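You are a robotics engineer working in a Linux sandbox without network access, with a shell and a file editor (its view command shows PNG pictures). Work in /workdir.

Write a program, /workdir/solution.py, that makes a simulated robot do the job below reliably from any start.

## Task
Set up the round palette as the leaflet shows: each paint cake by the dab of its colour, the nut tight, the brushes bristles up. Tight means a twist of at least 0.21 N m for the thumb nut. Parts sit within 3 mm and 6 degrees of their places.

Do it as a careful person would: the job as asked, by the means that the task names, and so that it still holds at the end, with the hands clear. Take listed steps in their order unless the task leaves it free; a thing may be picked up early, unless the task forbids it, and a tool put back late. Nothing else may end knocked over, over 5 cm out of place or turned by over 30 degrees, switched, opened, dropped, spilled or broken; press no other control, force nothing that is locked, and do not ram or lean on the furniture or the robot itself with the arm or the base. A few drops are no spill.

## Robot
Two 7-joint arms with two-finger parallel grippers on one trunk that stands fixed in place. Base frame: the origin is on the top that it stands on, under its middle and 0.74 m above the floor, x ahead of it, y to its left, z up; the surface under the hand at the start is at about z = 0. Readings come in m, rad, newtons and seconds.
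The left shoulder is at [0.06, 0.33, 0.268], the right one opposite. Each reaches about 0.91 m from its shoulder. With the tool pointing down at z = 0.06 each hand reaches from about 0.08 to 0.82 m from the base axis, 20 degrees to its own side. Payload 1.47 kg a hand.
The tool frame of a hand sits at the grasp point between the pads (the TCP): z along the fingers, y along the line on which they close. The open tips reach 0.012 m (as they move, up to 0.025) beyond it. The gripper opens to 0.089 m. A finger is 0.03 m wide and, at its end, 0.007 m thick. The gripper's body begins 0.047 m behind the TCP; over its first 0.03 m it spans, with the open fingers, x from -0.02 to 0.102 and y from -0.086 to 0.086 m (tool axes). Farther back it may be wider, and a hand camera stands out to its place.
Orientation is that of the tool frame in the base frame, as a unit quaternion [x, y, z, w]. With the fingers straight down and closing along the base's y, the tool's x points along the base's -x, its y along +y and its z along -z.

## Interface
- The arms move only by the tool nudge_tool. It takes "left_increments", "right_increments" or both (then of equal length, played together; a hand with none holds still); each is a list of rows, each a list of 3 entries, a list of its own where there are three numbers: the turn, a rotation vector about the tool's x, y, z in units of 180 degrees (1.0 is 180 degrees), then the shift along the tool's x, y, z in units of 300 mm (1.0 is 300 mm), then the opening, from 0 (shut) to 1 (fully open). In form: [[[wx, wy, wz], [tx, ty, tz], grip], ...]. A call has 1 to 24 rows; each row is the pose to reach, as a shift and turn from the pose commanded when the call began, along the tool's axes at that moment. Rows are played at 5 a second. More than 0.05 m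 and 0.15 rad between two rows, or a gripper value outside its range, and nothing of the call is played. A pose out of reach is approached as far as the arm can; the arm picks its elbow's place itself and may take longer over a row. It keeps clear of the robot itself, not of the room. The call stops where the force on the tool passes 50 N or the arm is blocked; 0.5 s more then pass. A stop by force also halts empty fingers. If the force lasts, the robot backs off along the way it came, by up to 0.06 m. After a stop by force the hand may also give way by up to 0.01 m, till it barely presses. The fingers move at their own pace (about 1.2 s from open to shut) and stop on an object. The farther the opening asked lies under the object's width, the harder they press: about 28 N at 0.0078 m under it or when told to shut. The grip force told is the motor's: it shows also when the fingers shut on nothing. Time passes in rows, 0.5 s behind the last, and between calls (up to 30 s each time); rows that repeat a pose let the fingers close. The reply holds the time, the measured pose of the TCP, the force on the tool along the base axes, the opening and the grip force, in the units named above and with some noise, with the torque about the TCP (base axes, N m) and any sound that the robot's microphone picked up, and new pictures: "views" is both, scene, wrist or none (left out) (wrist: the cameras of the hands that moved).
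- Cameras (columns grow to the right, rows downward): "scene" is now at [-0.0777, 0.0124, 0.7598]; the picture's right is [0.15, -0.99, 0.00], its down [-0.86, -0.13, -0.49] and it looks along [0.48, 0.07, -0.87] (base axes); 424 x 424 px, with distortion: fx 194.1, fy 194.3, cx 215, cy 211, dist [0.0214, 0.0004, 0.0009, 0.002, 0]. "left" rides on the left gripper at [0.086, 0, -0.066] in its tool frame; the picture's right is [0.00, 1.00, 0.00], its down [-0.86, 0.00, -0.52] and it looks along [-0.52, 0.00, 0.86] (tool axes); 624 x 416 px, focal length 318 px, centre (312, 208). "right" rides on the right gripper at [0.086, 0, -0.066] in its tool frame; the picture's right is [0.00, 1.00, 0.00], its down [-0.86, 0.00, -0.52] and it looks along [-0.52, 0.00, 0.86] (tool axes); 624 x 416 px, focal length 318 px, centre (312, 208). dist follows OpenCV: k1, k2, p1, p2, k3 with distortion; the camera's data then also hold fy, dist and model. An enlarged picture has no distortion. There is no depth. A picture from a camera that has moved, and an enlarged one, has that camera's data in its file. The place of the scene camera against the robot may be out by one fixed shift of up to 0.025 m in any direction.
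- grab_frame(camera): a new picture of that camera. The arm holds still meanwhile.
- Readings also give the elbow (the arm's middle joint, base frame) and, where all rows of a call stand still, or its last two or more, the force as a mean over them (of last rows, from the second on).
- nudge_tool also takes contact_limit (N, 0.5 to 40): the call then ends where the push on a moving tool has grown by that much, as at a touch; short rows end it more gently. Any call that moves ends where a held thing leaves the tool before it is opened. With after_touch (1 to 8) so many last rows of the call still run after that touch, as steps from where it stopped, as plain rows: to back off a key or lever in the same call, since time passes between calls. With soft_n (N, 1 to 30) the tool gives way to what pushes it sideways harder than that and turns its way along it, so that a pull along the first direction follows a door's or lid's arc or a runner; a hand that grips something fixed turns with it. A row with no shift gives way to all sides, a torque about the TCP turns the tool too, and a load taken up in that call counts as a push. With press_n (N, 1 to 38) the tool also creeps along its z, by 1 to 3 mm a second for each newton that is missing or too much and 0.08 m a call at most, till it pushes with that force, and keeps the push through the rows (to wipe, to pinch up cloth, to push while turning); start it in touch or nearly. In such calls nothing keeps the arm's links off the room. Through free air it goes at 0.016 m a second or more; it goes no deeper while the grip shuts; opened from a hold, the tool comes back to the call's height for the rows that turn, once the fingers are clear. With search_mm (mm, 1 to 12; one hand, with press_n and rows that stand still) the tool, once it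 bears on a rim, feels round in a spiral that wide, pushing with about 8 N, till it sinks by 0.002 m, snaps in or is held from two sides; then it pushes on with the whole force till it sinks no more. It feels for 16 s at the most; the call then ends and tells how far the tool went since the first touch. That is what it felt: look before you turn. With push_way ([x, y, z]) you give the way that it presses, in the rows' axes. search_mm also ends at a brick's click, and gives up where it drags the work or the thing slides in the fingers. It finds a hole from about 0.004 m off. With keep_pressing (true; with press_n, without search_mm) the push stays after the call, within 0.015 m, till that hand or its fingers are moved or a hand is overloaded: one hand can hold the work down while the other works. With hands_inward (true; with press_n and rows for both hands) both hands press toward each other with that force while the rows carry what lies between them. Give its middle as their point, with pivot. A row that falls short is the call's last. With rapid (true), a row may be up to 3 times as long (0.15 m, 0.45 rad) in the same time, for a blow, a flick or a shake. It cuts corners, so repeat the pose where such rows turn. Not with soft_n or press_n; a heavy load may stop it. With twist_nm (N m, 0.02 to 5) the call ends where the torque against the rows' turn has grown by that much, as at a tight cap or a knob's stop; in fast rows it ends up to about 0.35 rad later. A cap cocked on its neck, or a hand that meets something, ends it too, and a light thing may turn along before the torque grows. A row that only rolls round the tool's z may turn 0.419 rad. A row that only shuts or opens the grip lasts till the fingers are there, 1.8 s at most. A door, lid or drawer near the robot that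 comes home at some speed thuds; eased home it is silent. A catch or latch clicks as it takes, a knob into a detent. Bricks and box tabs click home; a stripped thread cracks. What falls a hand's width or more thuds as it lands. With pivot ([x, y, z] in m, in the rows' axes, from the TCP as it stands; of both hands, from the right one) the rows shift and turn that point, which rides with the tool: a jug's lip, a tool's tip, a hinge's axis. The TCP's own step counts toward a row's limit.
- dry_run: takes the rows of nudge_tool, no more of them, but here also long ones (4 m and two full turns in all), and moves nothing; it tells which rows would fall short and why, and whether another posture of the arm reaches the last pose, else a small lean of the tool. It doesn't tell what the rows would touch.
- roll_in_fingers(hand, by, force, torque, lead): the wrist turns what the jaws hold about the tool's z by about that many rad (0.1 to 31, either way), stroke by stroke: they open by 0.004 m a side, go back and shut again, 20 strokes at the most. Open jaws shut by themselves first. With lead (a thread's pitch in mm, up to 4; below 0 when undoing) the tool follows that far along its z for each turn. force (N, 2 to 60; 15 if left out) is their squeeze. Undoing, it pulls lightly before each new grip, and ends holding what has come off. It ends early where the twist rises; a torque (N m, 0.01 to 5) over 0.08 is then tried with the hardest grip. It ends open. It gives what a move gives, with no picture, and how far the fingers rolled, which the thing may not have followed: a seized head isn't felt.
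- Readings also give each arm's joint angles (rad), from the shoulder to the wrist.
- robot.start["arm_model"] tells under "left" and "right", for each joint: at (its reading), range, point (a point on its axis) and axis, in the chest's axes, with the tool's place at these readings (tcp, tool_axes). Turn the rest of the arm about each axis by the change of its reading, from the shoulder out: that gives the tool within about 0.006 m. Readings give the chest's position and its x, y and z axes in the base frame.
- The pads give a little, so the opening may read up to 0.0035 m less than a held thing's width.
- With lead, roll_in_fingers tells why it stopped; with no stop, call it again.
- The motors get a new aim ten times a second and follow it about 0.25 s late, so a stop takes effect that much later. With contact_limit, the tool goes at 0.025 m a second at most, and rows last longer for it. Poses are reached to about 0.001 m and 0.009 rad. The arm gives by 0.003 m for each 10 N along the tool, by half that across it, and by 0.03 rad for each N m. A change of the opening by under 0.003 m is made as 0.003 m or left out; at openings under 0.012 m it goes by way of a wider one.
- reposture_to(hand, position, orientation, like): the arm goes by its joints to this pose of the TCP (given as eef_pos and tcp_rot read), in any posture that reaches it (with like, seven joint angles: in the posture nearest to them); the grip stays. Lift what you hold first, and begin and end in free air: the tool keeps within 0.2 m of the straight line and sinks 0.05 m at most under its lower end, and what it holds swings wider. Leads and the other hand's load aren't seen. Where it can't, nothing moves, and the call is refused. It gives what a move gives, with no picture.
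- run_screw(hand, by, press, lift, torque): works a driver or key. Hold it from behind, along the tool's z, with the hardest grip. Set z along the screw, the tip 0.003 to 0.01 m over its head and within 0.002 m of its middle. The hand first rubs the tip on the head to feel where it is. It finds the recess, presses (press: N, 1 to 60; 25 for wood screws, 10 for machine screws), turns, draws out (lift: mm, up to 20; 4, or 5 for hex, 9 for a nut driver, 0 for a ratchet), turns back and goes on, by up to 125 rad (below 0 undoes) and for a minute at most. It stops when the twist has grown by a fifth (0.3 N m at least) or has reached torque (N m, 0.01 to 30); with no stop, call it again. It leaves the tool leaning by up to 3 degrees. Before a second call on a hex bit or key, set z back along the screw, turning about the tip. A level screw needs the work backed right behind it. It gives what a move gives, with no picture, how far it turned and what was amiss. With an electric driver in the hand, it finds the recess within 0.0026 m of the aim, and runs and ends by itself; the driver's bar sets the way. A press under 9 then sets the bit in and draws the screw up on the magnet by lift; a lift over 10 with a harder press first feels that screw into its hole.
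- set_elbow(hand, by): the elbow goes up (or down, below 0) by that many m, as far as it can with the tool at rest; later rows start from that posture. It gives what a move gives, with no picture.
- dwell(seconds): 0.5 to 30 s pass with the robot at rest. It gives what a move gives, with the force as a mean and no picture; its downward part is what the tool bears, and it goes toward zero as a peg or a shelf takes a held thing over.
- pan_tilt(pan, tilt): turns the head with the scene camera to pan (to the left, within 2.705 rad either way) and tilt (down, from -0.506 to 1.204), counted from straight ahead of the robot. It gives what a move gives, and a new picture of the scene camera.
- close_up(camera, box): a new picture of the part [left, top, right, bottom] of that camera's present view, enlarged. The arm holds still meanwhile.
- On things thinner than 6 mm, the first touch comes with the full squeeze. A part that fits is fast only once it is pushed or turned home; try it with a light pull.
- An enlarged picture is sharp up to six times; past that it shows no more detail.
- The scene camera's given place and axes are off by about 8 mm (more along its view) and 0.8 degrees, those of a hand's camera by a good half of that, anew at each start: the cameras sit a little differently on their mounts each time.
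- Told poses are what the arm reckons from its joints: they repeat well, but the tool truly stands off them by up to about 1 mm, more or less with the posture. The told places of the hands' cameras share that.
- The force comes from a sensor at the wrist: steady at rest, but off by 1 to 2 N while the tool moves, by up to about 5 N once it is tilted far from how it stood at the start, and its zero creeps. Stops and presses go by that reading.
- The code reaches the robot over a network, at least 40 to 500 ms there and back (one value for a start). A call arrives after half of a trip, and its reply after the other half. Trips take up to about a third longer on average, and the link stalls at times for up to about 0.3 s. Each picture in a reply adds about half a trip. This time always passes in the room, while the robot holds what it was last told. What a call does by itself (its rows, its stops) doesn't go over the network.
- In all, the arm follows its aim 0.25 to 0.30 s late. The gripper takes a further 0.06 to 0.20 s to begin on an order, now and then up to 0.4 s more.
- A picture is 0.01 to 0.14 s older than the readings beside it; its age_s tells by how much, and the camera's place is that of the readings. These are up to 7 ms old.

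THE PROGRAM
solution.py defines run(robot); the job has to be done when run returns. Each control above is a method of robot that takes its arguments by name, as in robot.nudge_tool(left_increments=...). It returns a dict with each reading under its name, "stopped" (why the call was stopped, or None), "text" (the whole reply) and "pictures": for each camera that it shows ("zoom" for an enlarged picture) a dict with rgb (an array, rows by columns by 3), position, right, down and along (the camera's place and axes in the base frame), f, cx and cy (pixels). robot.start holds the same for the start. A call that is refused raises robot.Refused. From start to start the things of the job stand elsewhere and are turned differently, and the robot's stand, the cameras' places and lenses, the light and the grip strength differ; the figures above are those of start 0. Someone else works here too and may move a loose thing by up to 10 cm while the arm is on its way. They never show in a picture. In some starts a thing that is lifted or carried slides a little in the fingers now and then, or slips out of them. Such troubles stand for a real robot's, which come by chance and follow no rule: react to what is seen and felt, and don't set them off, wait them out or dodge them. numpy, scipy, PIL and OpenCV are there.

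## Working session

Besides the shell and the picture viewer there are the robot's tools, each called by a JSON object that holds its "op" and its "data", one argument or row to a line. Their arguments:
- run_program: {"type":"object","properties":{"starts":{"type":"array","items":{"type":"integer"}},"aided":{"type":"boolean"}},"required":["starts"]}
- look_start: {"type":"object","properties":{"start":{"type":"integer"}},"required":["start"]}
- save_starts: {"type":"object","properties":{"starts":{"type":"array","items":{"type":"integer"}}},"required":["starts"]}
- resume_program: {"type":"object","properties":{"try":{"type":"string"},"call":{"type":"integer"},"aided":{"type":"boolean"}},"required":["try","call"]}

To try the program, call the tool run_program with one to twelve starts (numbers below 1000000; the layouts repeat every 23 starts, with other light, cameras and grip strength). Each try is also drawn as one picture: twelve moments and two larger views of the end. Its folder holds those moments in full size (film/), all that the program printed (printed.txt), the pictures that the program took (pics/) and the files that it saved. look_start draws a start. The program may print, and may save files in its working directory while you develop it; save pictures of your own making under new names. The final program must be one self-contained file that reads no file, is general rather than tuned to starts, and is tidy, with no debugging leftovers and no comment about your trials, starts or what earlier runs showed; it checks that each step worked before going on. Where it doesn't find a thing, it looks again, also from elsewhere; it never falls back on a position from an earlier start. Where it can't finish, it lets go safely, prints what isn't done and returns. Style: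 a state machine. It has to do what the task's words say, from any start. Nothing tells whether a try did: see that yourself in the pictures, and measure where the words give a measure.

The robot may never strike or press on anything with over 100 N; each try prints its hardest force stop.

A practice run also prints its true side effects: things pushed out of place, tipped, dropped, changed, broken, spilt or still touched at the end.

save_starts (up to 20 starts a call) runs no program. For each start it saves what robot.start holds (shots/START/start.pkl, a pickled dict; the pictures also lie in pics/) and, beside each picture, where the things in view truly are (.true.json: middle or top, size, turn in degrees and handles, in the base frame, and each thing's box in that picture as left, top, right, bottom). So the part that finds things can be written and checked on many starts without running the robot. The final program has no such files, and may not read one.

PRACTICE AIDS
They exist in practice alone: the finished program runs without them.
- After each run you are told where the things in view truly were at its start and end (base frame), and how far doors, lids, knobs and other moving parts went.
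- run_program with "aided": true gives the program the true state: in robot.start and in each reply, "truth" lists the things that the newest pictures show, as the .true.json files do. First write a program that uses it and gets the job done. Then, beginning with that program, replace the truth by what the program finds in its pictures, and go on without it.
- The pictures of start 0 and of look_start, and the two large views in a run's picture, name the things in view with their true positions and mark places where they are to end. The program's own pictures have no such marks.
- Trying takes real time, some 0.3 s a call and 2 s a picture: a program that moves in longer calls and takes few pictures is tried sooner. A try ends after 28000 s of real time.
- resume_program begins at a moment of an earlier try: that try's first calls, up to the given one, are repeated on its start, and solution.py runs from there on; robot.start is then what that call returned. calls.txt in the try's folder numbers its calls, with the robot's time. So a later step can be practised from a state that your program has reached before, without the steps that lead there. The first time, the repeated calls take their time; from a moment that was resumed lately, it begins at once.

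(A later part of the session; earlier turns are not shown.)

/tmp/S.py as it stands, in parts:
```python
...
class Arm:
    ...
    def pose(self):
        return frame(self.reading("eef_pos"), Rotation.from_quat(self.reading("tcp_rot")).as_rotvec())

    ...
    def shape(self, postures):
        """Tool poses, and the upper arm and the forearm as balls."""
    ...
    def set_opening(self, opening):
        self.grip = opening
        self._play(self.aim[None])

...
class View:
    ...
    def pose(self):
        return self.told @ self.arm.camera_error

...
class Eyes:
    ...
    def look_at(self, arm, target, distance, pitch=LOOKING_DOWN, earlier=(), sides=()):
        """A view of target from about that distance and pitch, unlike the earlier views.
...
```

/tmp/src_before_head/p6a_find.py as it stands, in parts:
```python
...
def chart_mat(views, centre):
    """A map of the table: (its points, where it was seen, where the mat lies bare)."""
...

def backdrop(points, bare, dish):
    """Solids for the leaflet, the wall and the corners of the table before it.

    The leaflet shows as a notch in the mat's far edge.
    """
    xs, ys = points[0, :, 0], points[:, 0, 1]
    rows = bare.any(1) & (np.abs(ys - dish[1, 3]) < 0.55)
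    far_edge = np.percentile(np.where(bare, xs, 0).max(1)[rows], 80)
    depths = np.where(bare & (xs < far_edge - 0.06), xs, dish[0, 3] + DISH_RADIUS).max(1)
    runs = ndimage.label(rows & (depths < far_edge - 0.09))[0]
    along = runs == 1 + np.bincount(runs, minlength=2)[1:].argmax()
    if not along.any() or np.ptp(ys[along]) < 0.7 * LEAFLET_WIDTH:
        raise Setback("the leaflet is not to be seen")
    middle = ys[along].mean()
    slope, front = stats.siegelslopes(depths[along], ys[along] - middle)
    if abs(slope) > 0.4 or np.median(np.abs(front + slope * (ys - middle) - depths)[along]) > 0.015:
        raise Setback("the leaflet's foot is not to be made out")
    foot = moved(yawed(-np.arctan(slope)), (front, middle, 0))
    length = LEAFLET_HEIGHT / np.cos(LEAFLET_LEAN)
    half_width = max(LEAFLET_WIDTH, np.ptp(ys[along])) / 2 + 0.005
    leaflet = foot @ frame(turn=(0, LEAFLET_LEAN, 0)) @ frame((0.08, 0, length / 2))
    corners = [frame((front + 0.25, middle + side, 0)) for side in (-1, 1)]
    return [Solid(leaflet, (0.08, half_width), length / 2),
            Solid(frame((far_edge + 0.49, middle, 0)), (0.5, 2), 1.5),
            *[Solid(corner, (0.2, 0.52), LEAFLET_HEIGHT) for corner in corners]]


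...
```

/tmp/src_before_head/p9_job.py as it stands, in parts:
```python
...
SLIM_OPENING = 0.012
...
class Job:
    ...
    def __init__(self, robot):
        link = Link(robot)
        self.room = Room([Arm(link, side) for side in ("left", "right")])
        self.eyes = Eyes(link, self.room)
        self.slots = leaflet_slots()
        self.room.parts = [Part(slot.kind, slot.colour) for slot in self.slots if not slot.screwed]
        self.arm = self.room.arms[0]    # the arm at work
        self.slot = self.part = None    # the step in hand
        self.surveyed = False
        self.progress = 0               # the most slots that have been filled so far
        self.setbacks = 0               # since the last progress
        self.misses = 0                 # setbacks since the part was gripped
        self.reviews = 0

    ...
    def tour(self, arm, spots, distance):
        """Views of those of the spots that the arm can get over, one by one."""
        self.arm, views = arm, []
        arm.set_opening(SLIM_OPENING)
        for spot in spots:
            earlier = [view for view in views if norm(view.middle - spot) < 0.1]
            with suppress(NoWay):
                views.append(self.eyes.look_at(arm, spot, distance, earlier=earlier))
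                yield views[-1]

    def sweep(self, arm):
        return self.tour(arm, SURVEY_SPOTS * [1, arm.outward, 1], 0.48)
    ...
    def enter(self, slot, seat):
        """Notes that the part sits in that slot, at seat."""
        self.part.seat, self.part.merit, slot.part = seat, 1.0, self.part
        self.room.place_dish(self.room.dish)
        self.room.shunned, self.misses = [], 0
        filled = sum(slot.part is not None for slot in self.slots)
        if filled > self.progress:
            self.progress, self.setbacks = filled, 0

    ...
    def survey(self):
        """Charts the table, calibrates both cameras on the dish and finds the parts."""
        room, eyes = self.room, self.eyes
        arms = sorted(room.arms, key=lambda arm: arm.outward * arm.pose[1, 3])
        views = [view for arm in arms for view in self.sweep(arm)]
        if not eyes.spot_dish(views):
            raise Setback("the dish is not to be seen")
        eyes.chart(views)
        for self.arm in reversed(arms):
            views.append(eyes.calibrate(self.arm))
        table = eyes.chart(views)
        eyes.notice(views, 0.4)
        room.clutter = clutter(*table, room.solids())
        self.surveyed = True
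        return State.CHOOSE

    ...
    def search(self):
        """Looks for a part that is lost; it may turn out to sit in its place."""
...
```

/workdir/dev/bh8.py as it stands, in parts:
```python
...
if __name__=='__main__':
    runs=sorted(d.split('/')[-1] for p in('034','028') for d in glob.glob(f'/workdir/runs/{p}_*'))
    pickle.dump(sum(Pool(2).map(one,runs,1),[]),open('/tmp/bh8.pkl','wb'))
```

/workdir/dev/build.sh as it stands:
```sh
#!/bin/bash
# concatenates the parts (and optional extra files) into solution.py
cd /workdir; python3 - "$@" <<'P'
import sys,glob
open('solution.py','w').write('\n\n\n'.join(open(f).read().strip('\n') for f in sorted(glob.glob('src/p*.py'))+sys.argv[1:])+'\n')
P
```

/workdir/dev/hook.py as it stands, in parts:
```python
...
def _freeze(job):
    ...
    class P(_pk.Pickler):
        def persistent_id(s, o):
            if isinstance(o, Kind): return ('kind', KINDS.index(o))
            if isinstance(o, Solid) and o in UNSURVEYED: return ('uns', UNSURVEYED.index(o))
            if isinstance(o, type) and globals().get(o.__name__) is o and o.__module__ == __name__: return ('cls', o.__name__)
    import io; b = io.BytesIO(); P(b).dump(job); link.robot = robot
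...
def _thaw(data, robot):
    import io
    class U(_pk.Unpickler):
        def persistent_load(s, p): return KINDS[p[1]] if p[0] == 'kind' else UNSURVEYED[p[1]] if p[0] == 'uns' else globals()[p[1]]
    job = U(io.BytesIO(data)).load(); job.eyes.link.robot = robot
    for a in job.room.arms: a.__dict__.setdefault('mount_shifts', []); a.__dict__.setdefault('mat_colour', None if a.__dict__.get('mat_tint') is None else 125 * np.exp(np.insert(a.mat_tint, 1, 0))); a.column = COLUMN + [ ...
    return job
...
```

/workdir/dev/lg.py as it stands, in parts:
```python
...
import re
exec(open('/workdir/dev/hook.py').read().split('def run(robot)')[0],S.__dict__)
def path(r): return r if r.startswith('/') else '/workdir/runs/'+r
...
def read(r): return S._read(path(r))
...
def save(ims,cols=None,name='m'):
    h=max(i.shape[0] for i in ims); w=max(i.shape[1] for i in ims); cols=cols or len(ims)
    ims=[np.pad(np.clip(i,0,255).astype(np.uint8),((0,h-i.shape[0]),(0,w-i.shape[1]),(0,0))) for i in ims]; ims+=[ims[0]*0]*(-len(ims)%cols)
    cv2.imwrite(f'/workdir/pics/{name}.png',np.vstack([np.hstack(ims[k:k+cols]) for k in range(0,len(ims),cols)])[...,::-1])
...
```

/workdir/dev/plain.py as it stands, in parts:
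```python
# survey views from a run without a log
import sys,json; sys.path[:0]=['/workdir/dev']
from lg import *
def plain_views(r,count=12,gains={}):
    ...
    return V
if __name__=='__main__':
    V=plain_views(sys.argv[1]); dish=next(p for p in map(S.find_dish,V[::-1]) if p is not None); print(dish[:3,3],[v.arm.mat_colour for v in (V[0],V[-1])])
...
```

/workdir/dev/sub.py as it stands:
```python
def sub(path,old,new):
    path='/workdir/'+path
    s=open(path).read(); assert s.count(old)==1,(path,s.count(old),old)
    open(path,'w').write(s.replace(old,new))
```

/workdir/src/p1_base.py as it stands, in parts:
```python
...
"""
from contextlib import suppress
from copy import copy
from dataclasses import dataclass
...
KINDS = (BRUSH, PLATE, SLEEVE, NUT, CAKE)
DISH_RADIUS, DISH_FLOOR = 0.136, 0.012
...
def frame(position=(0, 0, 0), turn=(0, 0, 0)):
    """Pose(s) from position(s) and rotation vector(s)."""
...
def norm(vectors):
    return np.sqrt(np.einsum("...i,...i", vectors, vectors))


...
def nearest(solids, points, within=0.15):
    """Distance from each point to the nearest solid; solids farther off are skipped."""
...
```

View /workdir/pics/m.png

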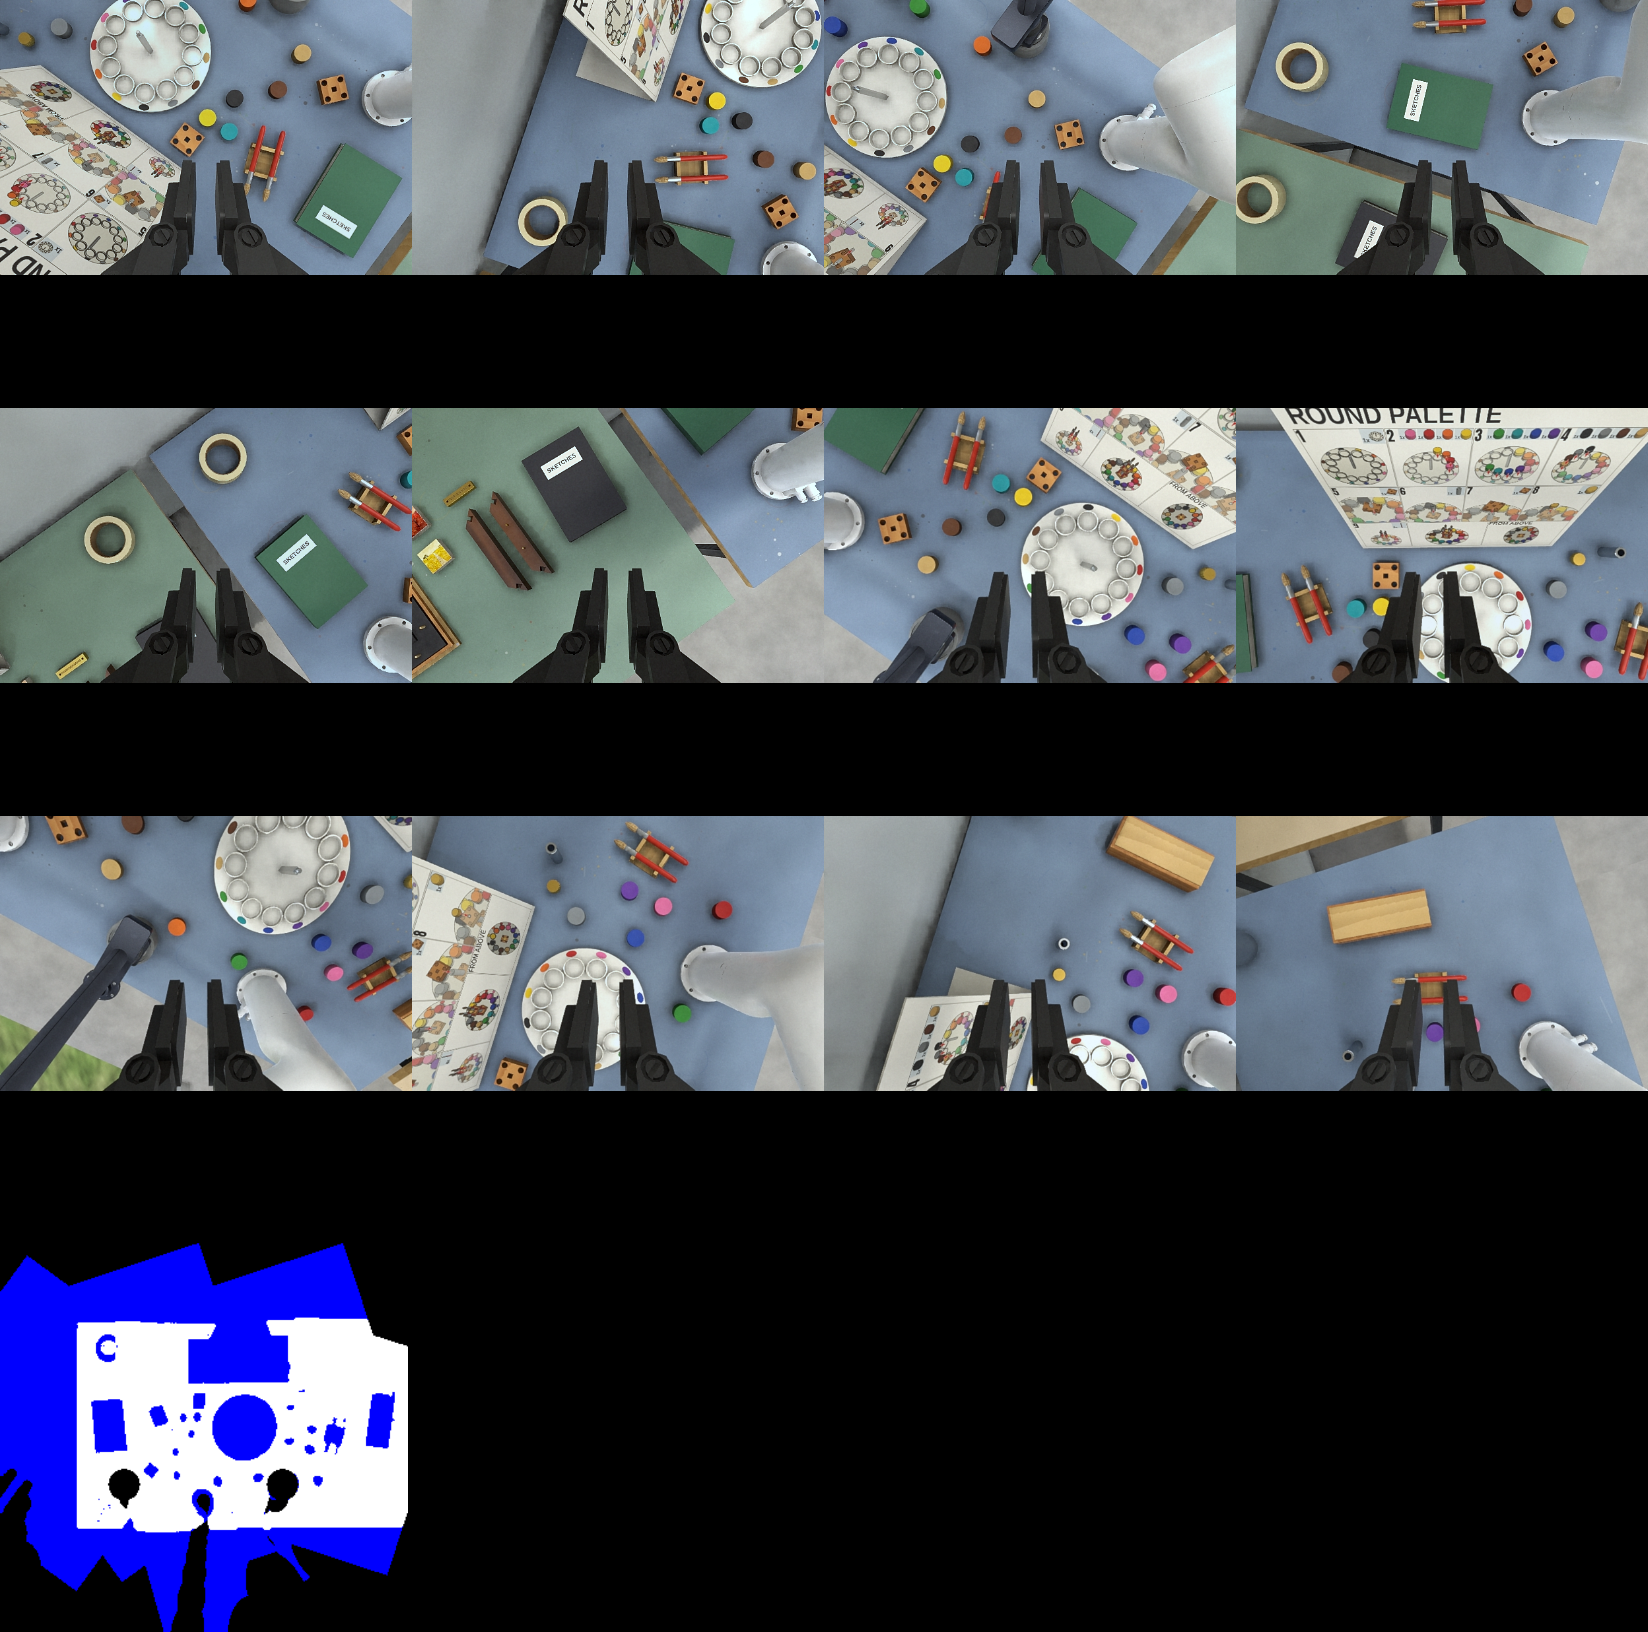

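```bash
cd /workdir; cp -r src /tmp/src_v1; python3 - <<'P'
import sys; sys.path[:0]=['/workdir/dev']
from sub import sub
sub('src/p6a_find.py','''    The leaflet shows as a notch in the mat's far edge.
''','''    The leaflet's stand is the widest of the things that cover a deep patch of the mat behind the dish.
''')
sub('src/p6a_find.py','''    depths = np.where(bare & (xs < far_edge - 0.06), xs, dish[0, 3] + DISH_RADIUS).max(1)
    runs = ndimage.label(rows & (depths < far_edge - 0.09))[0]
''','''    covered = ~bare & (xs > dish[0, 3] + DISH_RADIUS) & (xs < far_edge)
    covered = ndimage.binary_opening(covered, np.ones((1, int(0.09 / (xs[1] - xs[0])))))
    depths = np.where(covered, xs, far_edge).min(1) - (xs[1] - xs[0])
    runs = ndimage.label(rows & covered.any(1))[0]
''')
sub('src/p1_base.py','''from contextlib import suppress
''','''from collections import deque
from contextlib import suppress
''')
sub('src/p9_job.py','''        self.surveyed = False
''','''        self.surveyed = False
        self.toured = deque(maxlen=30)  # (spot, view): what the next views of these spots should vary
''')
sub('src/p9_job.py','''        """Views of those of the spots that the arm can get over, one by one."""
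        self.arm, views = arm, []
        arm.set_opening(SLIM_OPENING)
        for spot in spots:
            earlier = [view for view in views if norm(view.middle - spot) < 0.1]
            with suppress(NoWay):
                views.append(self.eyes.look_at(arm, spot, distance, earlier=earlier))
                yield views[-1]
''','''        """Views of those of the spots that the arm can get over, one by one."""
        self.arm = arm
        arm.set_opening(SLIM_OPENING)
        for spot in spots:
            earlier = [view for at, view in self.toured if view.arm is arm and norm(at - spot) < 0.05]
            with suppress(NoWay):
                view = self.eyes.look_at(arm, spot, distance, earlier=earlier)
                self.toured.append((spot, view))
                yield view
''')
sub('src/p9_job.py','''        self.room.shunned, self.misses = [], 0
''','''        self.room.shunned, self.misses = [], 0
        self.toured.clear()
''')
sub('src/p9_job.py','''        arms = sorted(room.arms, key=lambda arm: arm.outward * arm.pose[1, 3])
''','''        arms = sorted(room.arms, key=lambda arm: arm.outward * arm.pose[1, 3])
        for arm in arms:
            arm.mat_colour = None
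''')
sub('dev/hook.py','''            if isinstance(o, Kind): return ('kind', KINDS.index(o))
''','''            if isinstance(o, Kind): return ('kind', KINDS.index(o))
            if isinstance(o, np.ndarray) and o.ndim == 3 and o.shape[0] > 400: return ('cls', 'UP')
''')
sub('dev/hook.py','''    for a in job.room.arms: a.__dict__''','''    job.__dict__.setdefault('toured', deque(maxlen=30))
    for a in job.room.arms: a.__dict__''')
P
cat > dev/leaf.py <<'P'
import sys; sys.path[:0]=['/workdir/dev']
from plain import *
import re
old={}; exec(re.search(r'def backdrop.*?\n\n\n',open('/tmp/src_v1/p6a_find.py').read(),re.S).group(0),S.__dict__.copy(),old)
def one(r):
    V=plain_views(r); dish=next(p for p in map(S.find_dish,V[::-1]) if p is not None)
    points,seen,bare=S.chart_mat(V,dish[:3,3]*[1,0,0]); out=f"{r} L{int(r.split('start')[1])%23} dish {dish[:2,3].round(2)}"
    m=(np.stack([bare,bare,seen],-1)*255).astype(np.uint8)
    for f in (old['backdrop'],S.backdrop):
        try:
            F=f(points,bare,dish); l=F[0]; foot=(l.pose@S.frame((-0.08,0,-l.half_height)))[:3,3]
            out+=f" | foot {(foot[:2]*1e3).round()} {np.degrees(np.arctan2(l.pose[1,0],l.pose[0,0])):.1f} hw {l.half_width[1]*1e3:.0f} wall {F[1].pose[0,3]-.5:.2f}"
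        except S.Setback as x: out+=f' | {x}'; F=[]
    if F: m[S.nearest(F,points+0.002*S.UP)<0.002]//=2
    m=np.ascontiguousarray(m.transpose(1,0,2)[::-1,::-1][40:290]); cv2.putText(m,r[4:],(5,20),0,.6,(255,0,0),2)
    return out,m
if __name__=='__main__':
    from multiprocessing import Pool
    runs=sorted((d.split('/')[-1] for p in sys.argv[1:] for d in glob.glob(f'/workdir/runs/{p}_*')),key=lambda r:int(r.split('start')[1])%23)
    R=Pool(2).map(one,runs); print('\n'.join(o for o,_ in R))
    seen={}; [seen.setdefault(int(r.split('start')[1])%23,m) for r,(_,m) in zip(runs,R)]
    save(list(seen.values()),5)
P
export OMP_NUM_THREADS=1 OPENBLAS_NUM_THREADS=1; time python3 dev/leaf.py 027 028 034 035
```

```text
027_start69 L0 dish [0.38 0.04] | foot [572.  38.] 0.0 hw 223 wall 0.77 | foot [572.  38.] 0.0 hw 223 wall 0.77
028_start92 L0 dish [0.38 0.03] | foot [584.  30.] 0.0 hw 230 wall 0.78 | foot [584.  30.] 0.0 hw 230 wall 0.78
034_start368 L0 dish [0.39 0.03] | foot [579.  35.] 0.0 hw 230 wall 0.78 | foot [579.  35.] 0.0 hw 230 wall 0.78
027_start70 L1 dish [0.33 0.09] | foot [573.  78.] 0.0 hw 215 wall 0.78 | foot [573.  78.] 0.0 hw 215 wall 0.78
028_start93 L1 dish [0.32 0.09] | foot [576.  83.] 0.0 hw 218 wall 0.78 | foot [576.  83.] 0.0 hw 218 wall 0.78
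027_start71 L2 dish [0.35 0.09] | foot [546.  -5.] 0.0 hw 235 wall 0.77 | foot [546.  -2.] 0.0 hw 233 wall 0.77
028_start94 L2 dish [0.34 0.09] | foot [552.  -2.] 0.0 hw 243 wall 0.78 | foot [552.  -2.] 0.0 hw 243 wall 0.78
034_start347 L2 dish [0.36 0.08] | foot [561.  -2.] 0.0 hw 243 wall 0.78 | foot [561.  -2.] 0.0 hw 243 wall 0.78
027_start72 L3 dish [0.33 0.17] | foot [563. 178.] -1.5 hw 215 wall 0.77 | foot [563. 183.] -1.5 hw 215 wall 0.77
028_start95 L3 dish [0.35 0.17] | foot [574. 180.] -0.7 hw 215 wall 0.78 | foot [574. 183.] -0.9 hw 215 wall 0.78
034_start440 L3 dish [0.35 0.18] | foot [575. 185.] -1.7 hw 215 wall 0.78 | foot [575. 185.] -1.7 hw 215 wall 0.78
034_start302 L3 dish [0.34 0.18] | foot [565. 180.] -2.3 hw 215 wall 0.77 | foot [565. 180.] -2.3 hw 215 wall 0.77
027_start73 L4 dish [ 0.3  -0.27] | foot [ 514. -322.] 0.0 hw 215 wall 0.72 | foot [ 514. -322.] 0.0 hw 215 wall 0.72
028_start96 L4 dish [ 0.29 -0.27] | foot [ 524. -317.] 0.0 hw 215 wall 0.72 | foot [ 524. -317.] 0.0 hw 215 wall 0.72
034_start257 L4 dish [ 0.3  -0.27] | foot [ 521. -310.] 0.0 hw 215 wall 0.72 | foot [ 521. -310.] 0.0 hw 215 wall 0.72
034_start96 L4 dish [ 0.29 -0.27] | foot [ 524. -317.] 0.0 hw 215 wall 0.72 | foot [ 524. -317.] 0.0 hw 215 wall 0.72
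027_start74 L5 dish [0.39 0.16] | foot [579. 180.] 0.0 hw 215 wall 0.78 | foot [579. 180.] 0.0 hw 215 wall 0.78
028_start97 L5 dish [0.39 0.16] | foot [572. 180.] 0.0 hw 215 wall 0.78 | foot [572. 180.] 0.0 hw 215 wall 0.78
034_start373 L5 dish [0.38 0.17] | foot [584. 178.] 0.0 hw 215 wall 0.78 | foot [584. 178.] 0.0 hw 215 wall 0.78
034_start442 L5 dish [0.39 0.16] | foot [577. 178.] 0.0 hw 215 wall 0.78 | foot [577. 178.] 0.0 hw 215 wall 0.78
027_start75 L6 dish [0.35 0.08] | foot [569.  68.] 0.0 hw 218 wall 0.77 | foot [569.  68.] 0.0 hw 218 wall 0.77
028_start98 L6 dish [0.35 0.08] | foot [573.  63.] 0.0 hw 215 wall 0.78 | foot [573.  63.] 0.0 hw 215 wall 0.78
034_start397 L6 dish [0.35 0.08] | foot [569.  73.] 0.0 hw 215 wall 0.78 | foot [569.  73.] 0.0 hw 215 wall 0.78
034_start351 L6 dish [0.35 0.08] | foot [572.  70.] 0.0 hw 215 wall 0.78 | foot [572.  70.] 0.0 hw 215 wall 0.78
027_start76 L7 dish [0.35 0.07] | foot [569.  73.] 4.4 hw 218 wall 0.77 | foot [570.  68.] 4.4 hw 218 wall 0.77
028_start99 L7 dish [0.35 0.07] | foot [564.  73.] 3.0 hw 218 wall 0.78 | foot [564.  68.] 3.1 hw 218 wall 0.78
034_start421 L7 dish [0.34 0.07] | foot [561.  70.] 3.6 hw 215 wall 0.78 | foot [561.  65.] 3.6 hw 215 wall 0.78
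027_start77 L8 dish [0.38 0.08] | foot [579.  50.] 0.0 hw 215 wall 0.77 | foot [579.  50.] 0.0 hw 215 wall 0.77
028_start100 L8 dish [0.39 0.08] | foot [577.  55.] 0.0 hw 215 wall 0.78 | foot [577.  55.] 0.0 hw 215 wall 0.78
034_start284 L8 dish [0.38 0.08] | foot [578.  50.] 0.0 hw 215 wall 0.78 | foot [578.  53.] 0.0 hw 215 wall 0.78
027_start78 L9 dish [0.35 0.18] | foot [570. 183.] -2.4 hw 215 wall 0.78 | foot [570. 183.] -2.4 hw 215 wall 0.78
028_start101 L9 dish [0.35 0.18] | foot [563. 180.] -1.8 hw 215 wall 0.77 | foot [563. 183.] -1.8 hw 215 wall 0.77
027_start79 L10 dish [ 0.23 -0.01] | foot [470. -15.] 0.0 hw 215 wall 0.67 | foot [470. -15.] 0.0 hw 215 wall 0.67
028_start102 L10 dish [ 0.23 -0.01] | foot [478. -20.] 0.0 hw 215 wall 0.68 | foot [478. -22.] 0.0 hw 218 wall 0.68
027_start80 L11 dish [ 0.35 -0.22] | foot [ 548. -232.] -1.6 hw 215 wall 0.77 | foot [ 548. -232.] -1.6 hw 215 wall 0.77
028_start103 L11 dish [ 0.35 -0.22] | foot [ 549. -237.] -2.4 hw 215 wall 0.78 | foot [ 549. -237.] -2.4 hw 215 wall 0.78
035_start12 L12 dish [0.35 0.08] | foot [574.  80.] 0.0 hw 215 wall 0.78 | foot [574.  80.] 0.0 hw 215 wall 0.78
035_start13 L13 dish [ 0.34 -0.22] | foot [ 535. -337.] 0.0 hw 243 wall 0.78 | foot [ 535. -337.] 0.0 hw 243 wall 0.78
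035_start14 L14 dish [0.35 0.09] | foot [576.  45.] 0.0 hw 215 wall 0.78 | foot [576.  45.] 0.0 hw 215 wall 0.78
035_start15 L15 dish [0.38 0.07] | foot [569.  45.] 0.0 hw 220 wall 0.77 | foot [569.  45.] 0.0 hw 220 wall 0.77
035_start16 L16 dish [0.36 0.07] | foot [558.  25.] 0.0 hw 230 wall 0.77 | foot [558.  25.] 0.0 hw 230 wall 0.77
035_start17 L17 dish [0.35 0.13] | foot [575. 128.] 0.0 hw 218 wall 0.77 | foot [575. 128.] 0.0 hw 218 wall 0.77
035_start18 L18 dish [ 0.36 -0.22] | foot [ 576. -220.] 0.0 hw 215 wall 0.78 | foot [ 576. -220.] 0.0 hw 215 wall 0.78
035_start19 L19 dish [0.34 0.06] | foot [563.  33.] 0.0 hw 218 wall 0.78 | foot [563.  33.] 0.0 hw 218 wall 0.78
035_start20 L20 dish [0.36 0.1 ] | foot [539.  85.] 0.0 hw 215 wall 0.77 | foot [539.  83.] 0.0 hw 218 wall 0.77
035_start21 L21 dish [ 0.3  -0.16] | the leaflet is not to be seen | foot [ 484. -145.] 0.0 hw 215 wall 0.74
035_start22 L22 dish [ 0.38 -0.21] | foot [ 571. -220.] 0.0 hw 215 wall 0.78 | foot [ 571. -222.] 0.0 hw 215 wall 0.78
real	0m21.108s
user	0m37.067s
sys	0m3.235s
```

View /workdir/pics/m.png

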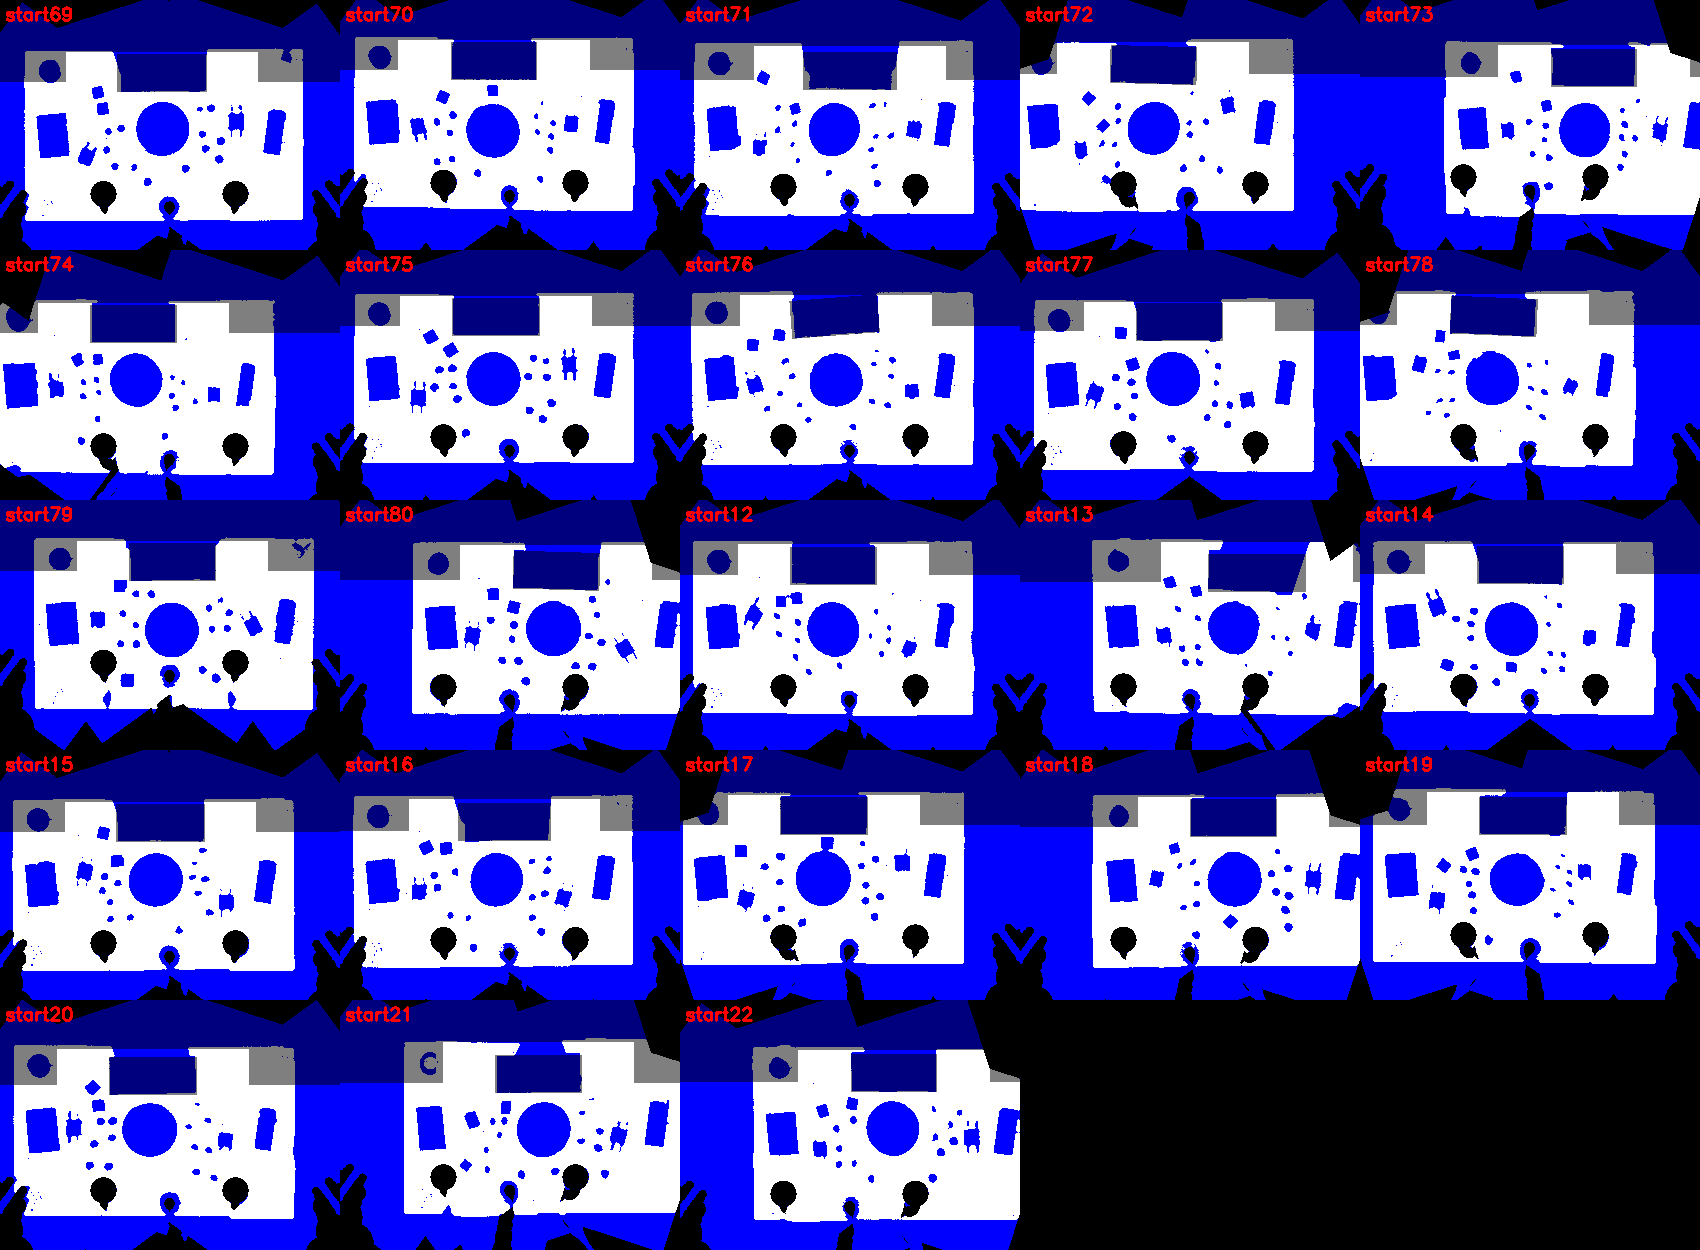

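```bash
cd /workdir; python3 - <<'P'
import sys; sys.path[:0]=['/workdir/dev']
from sub import sub
sub('src/p6a_find.py','''    corners = [frame((front + 0.25, middle + side, 0)) for side in (-1, 1)]''','''    corners = [frame((front + 0.25, dish[1, 3] + side, 0)) for side in (-1, 1)]''')
P
sed -n '/^def backdrop/,/^def clutter/p' src/p6a_find.py; echo "dict(setbacks=21)" > dev/opt.txt; bash dev/build.sh; python3 dev/lint.py 105 | grep -v "UNUSED def\|_eye"; bash dev/build.sh dev/hook.py
```

```text
def backdrop(points, bare, dish):
    """Solids for the leaflet, the wall and the corners of the table before it.

    The leaflet's stand is the widest of the things that cover a deep patch of the mat behind the dish.
    """
    xs, ys = points[0, :, 0], points[:, 0, 1]
    rows = bare.any(1) & (np.abs(ys - dish[1, 3]) < 0.55)
    far_edge = np.percentile(np.where(bare, xs, 0).max(1)[rows], 80)
    covered = ~bare & (xs > dish[0, 3] + DISH_RADIUS) & (xs < far_edge)
    covered = ndimage.binary_opening(covered, np.ones((1, int(0.09 / (xs[1] - xs[0])))))
    depths = np.where(covered, xs, far_edge).min(1) - (xs[1] - xs[0])
    runs = ndimage.label(rows & covered.any(1))[0]
    along = runs == 1 + np.bincount(runs, minlength=2)[1:].argmax()
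    if not along.any() or np.ptp(ys[along]) < 0.7 * LEAFLET_WIDTH:
        raise Setback("the leaflet is not to be seen")
    middle = ys[along].mean()
    slope, front = stats.siegelslopes(depths[along], ys[along] - middle)
    if abs(slope) > 0.4 or np.median(np.abs(front + slope * (ys - middle) - depths)[along]) > 0.015:
        raise Setback("the leaflet's foot is not to be made out")
    foot = moved(yawed(-np.arctan(slope)), (front, middle, 0))
    length = LEAFLET_HEIGHT / np.cos(LEAFLET_LEAN)
    half_width = max(LEAFLET_WIDTH, np.ptp(ys[along])) / 2 + 0.005
    leaflet = foot @ frame(turn=(0, LEAFLET_LEAN, 0)) @ frame((0.08, 0, length / 2))
    corners = [frame((front + 0.25, dish[1, 3] + side, 0)) for side in (-1, 1)]
    return [Solid(leaflet, (0.08, half_width), length / 2),
            Solid(frame((far_edge + 0.49, middle, 0)), (0.5, 2), 1.5),
            *[Solid(corner, (0.2, 0.52), LEAFLET_HEIGHT) for corner in corners]]


def clutter(points, seen, bare, known):
lines 2382 triple blanks 0
```

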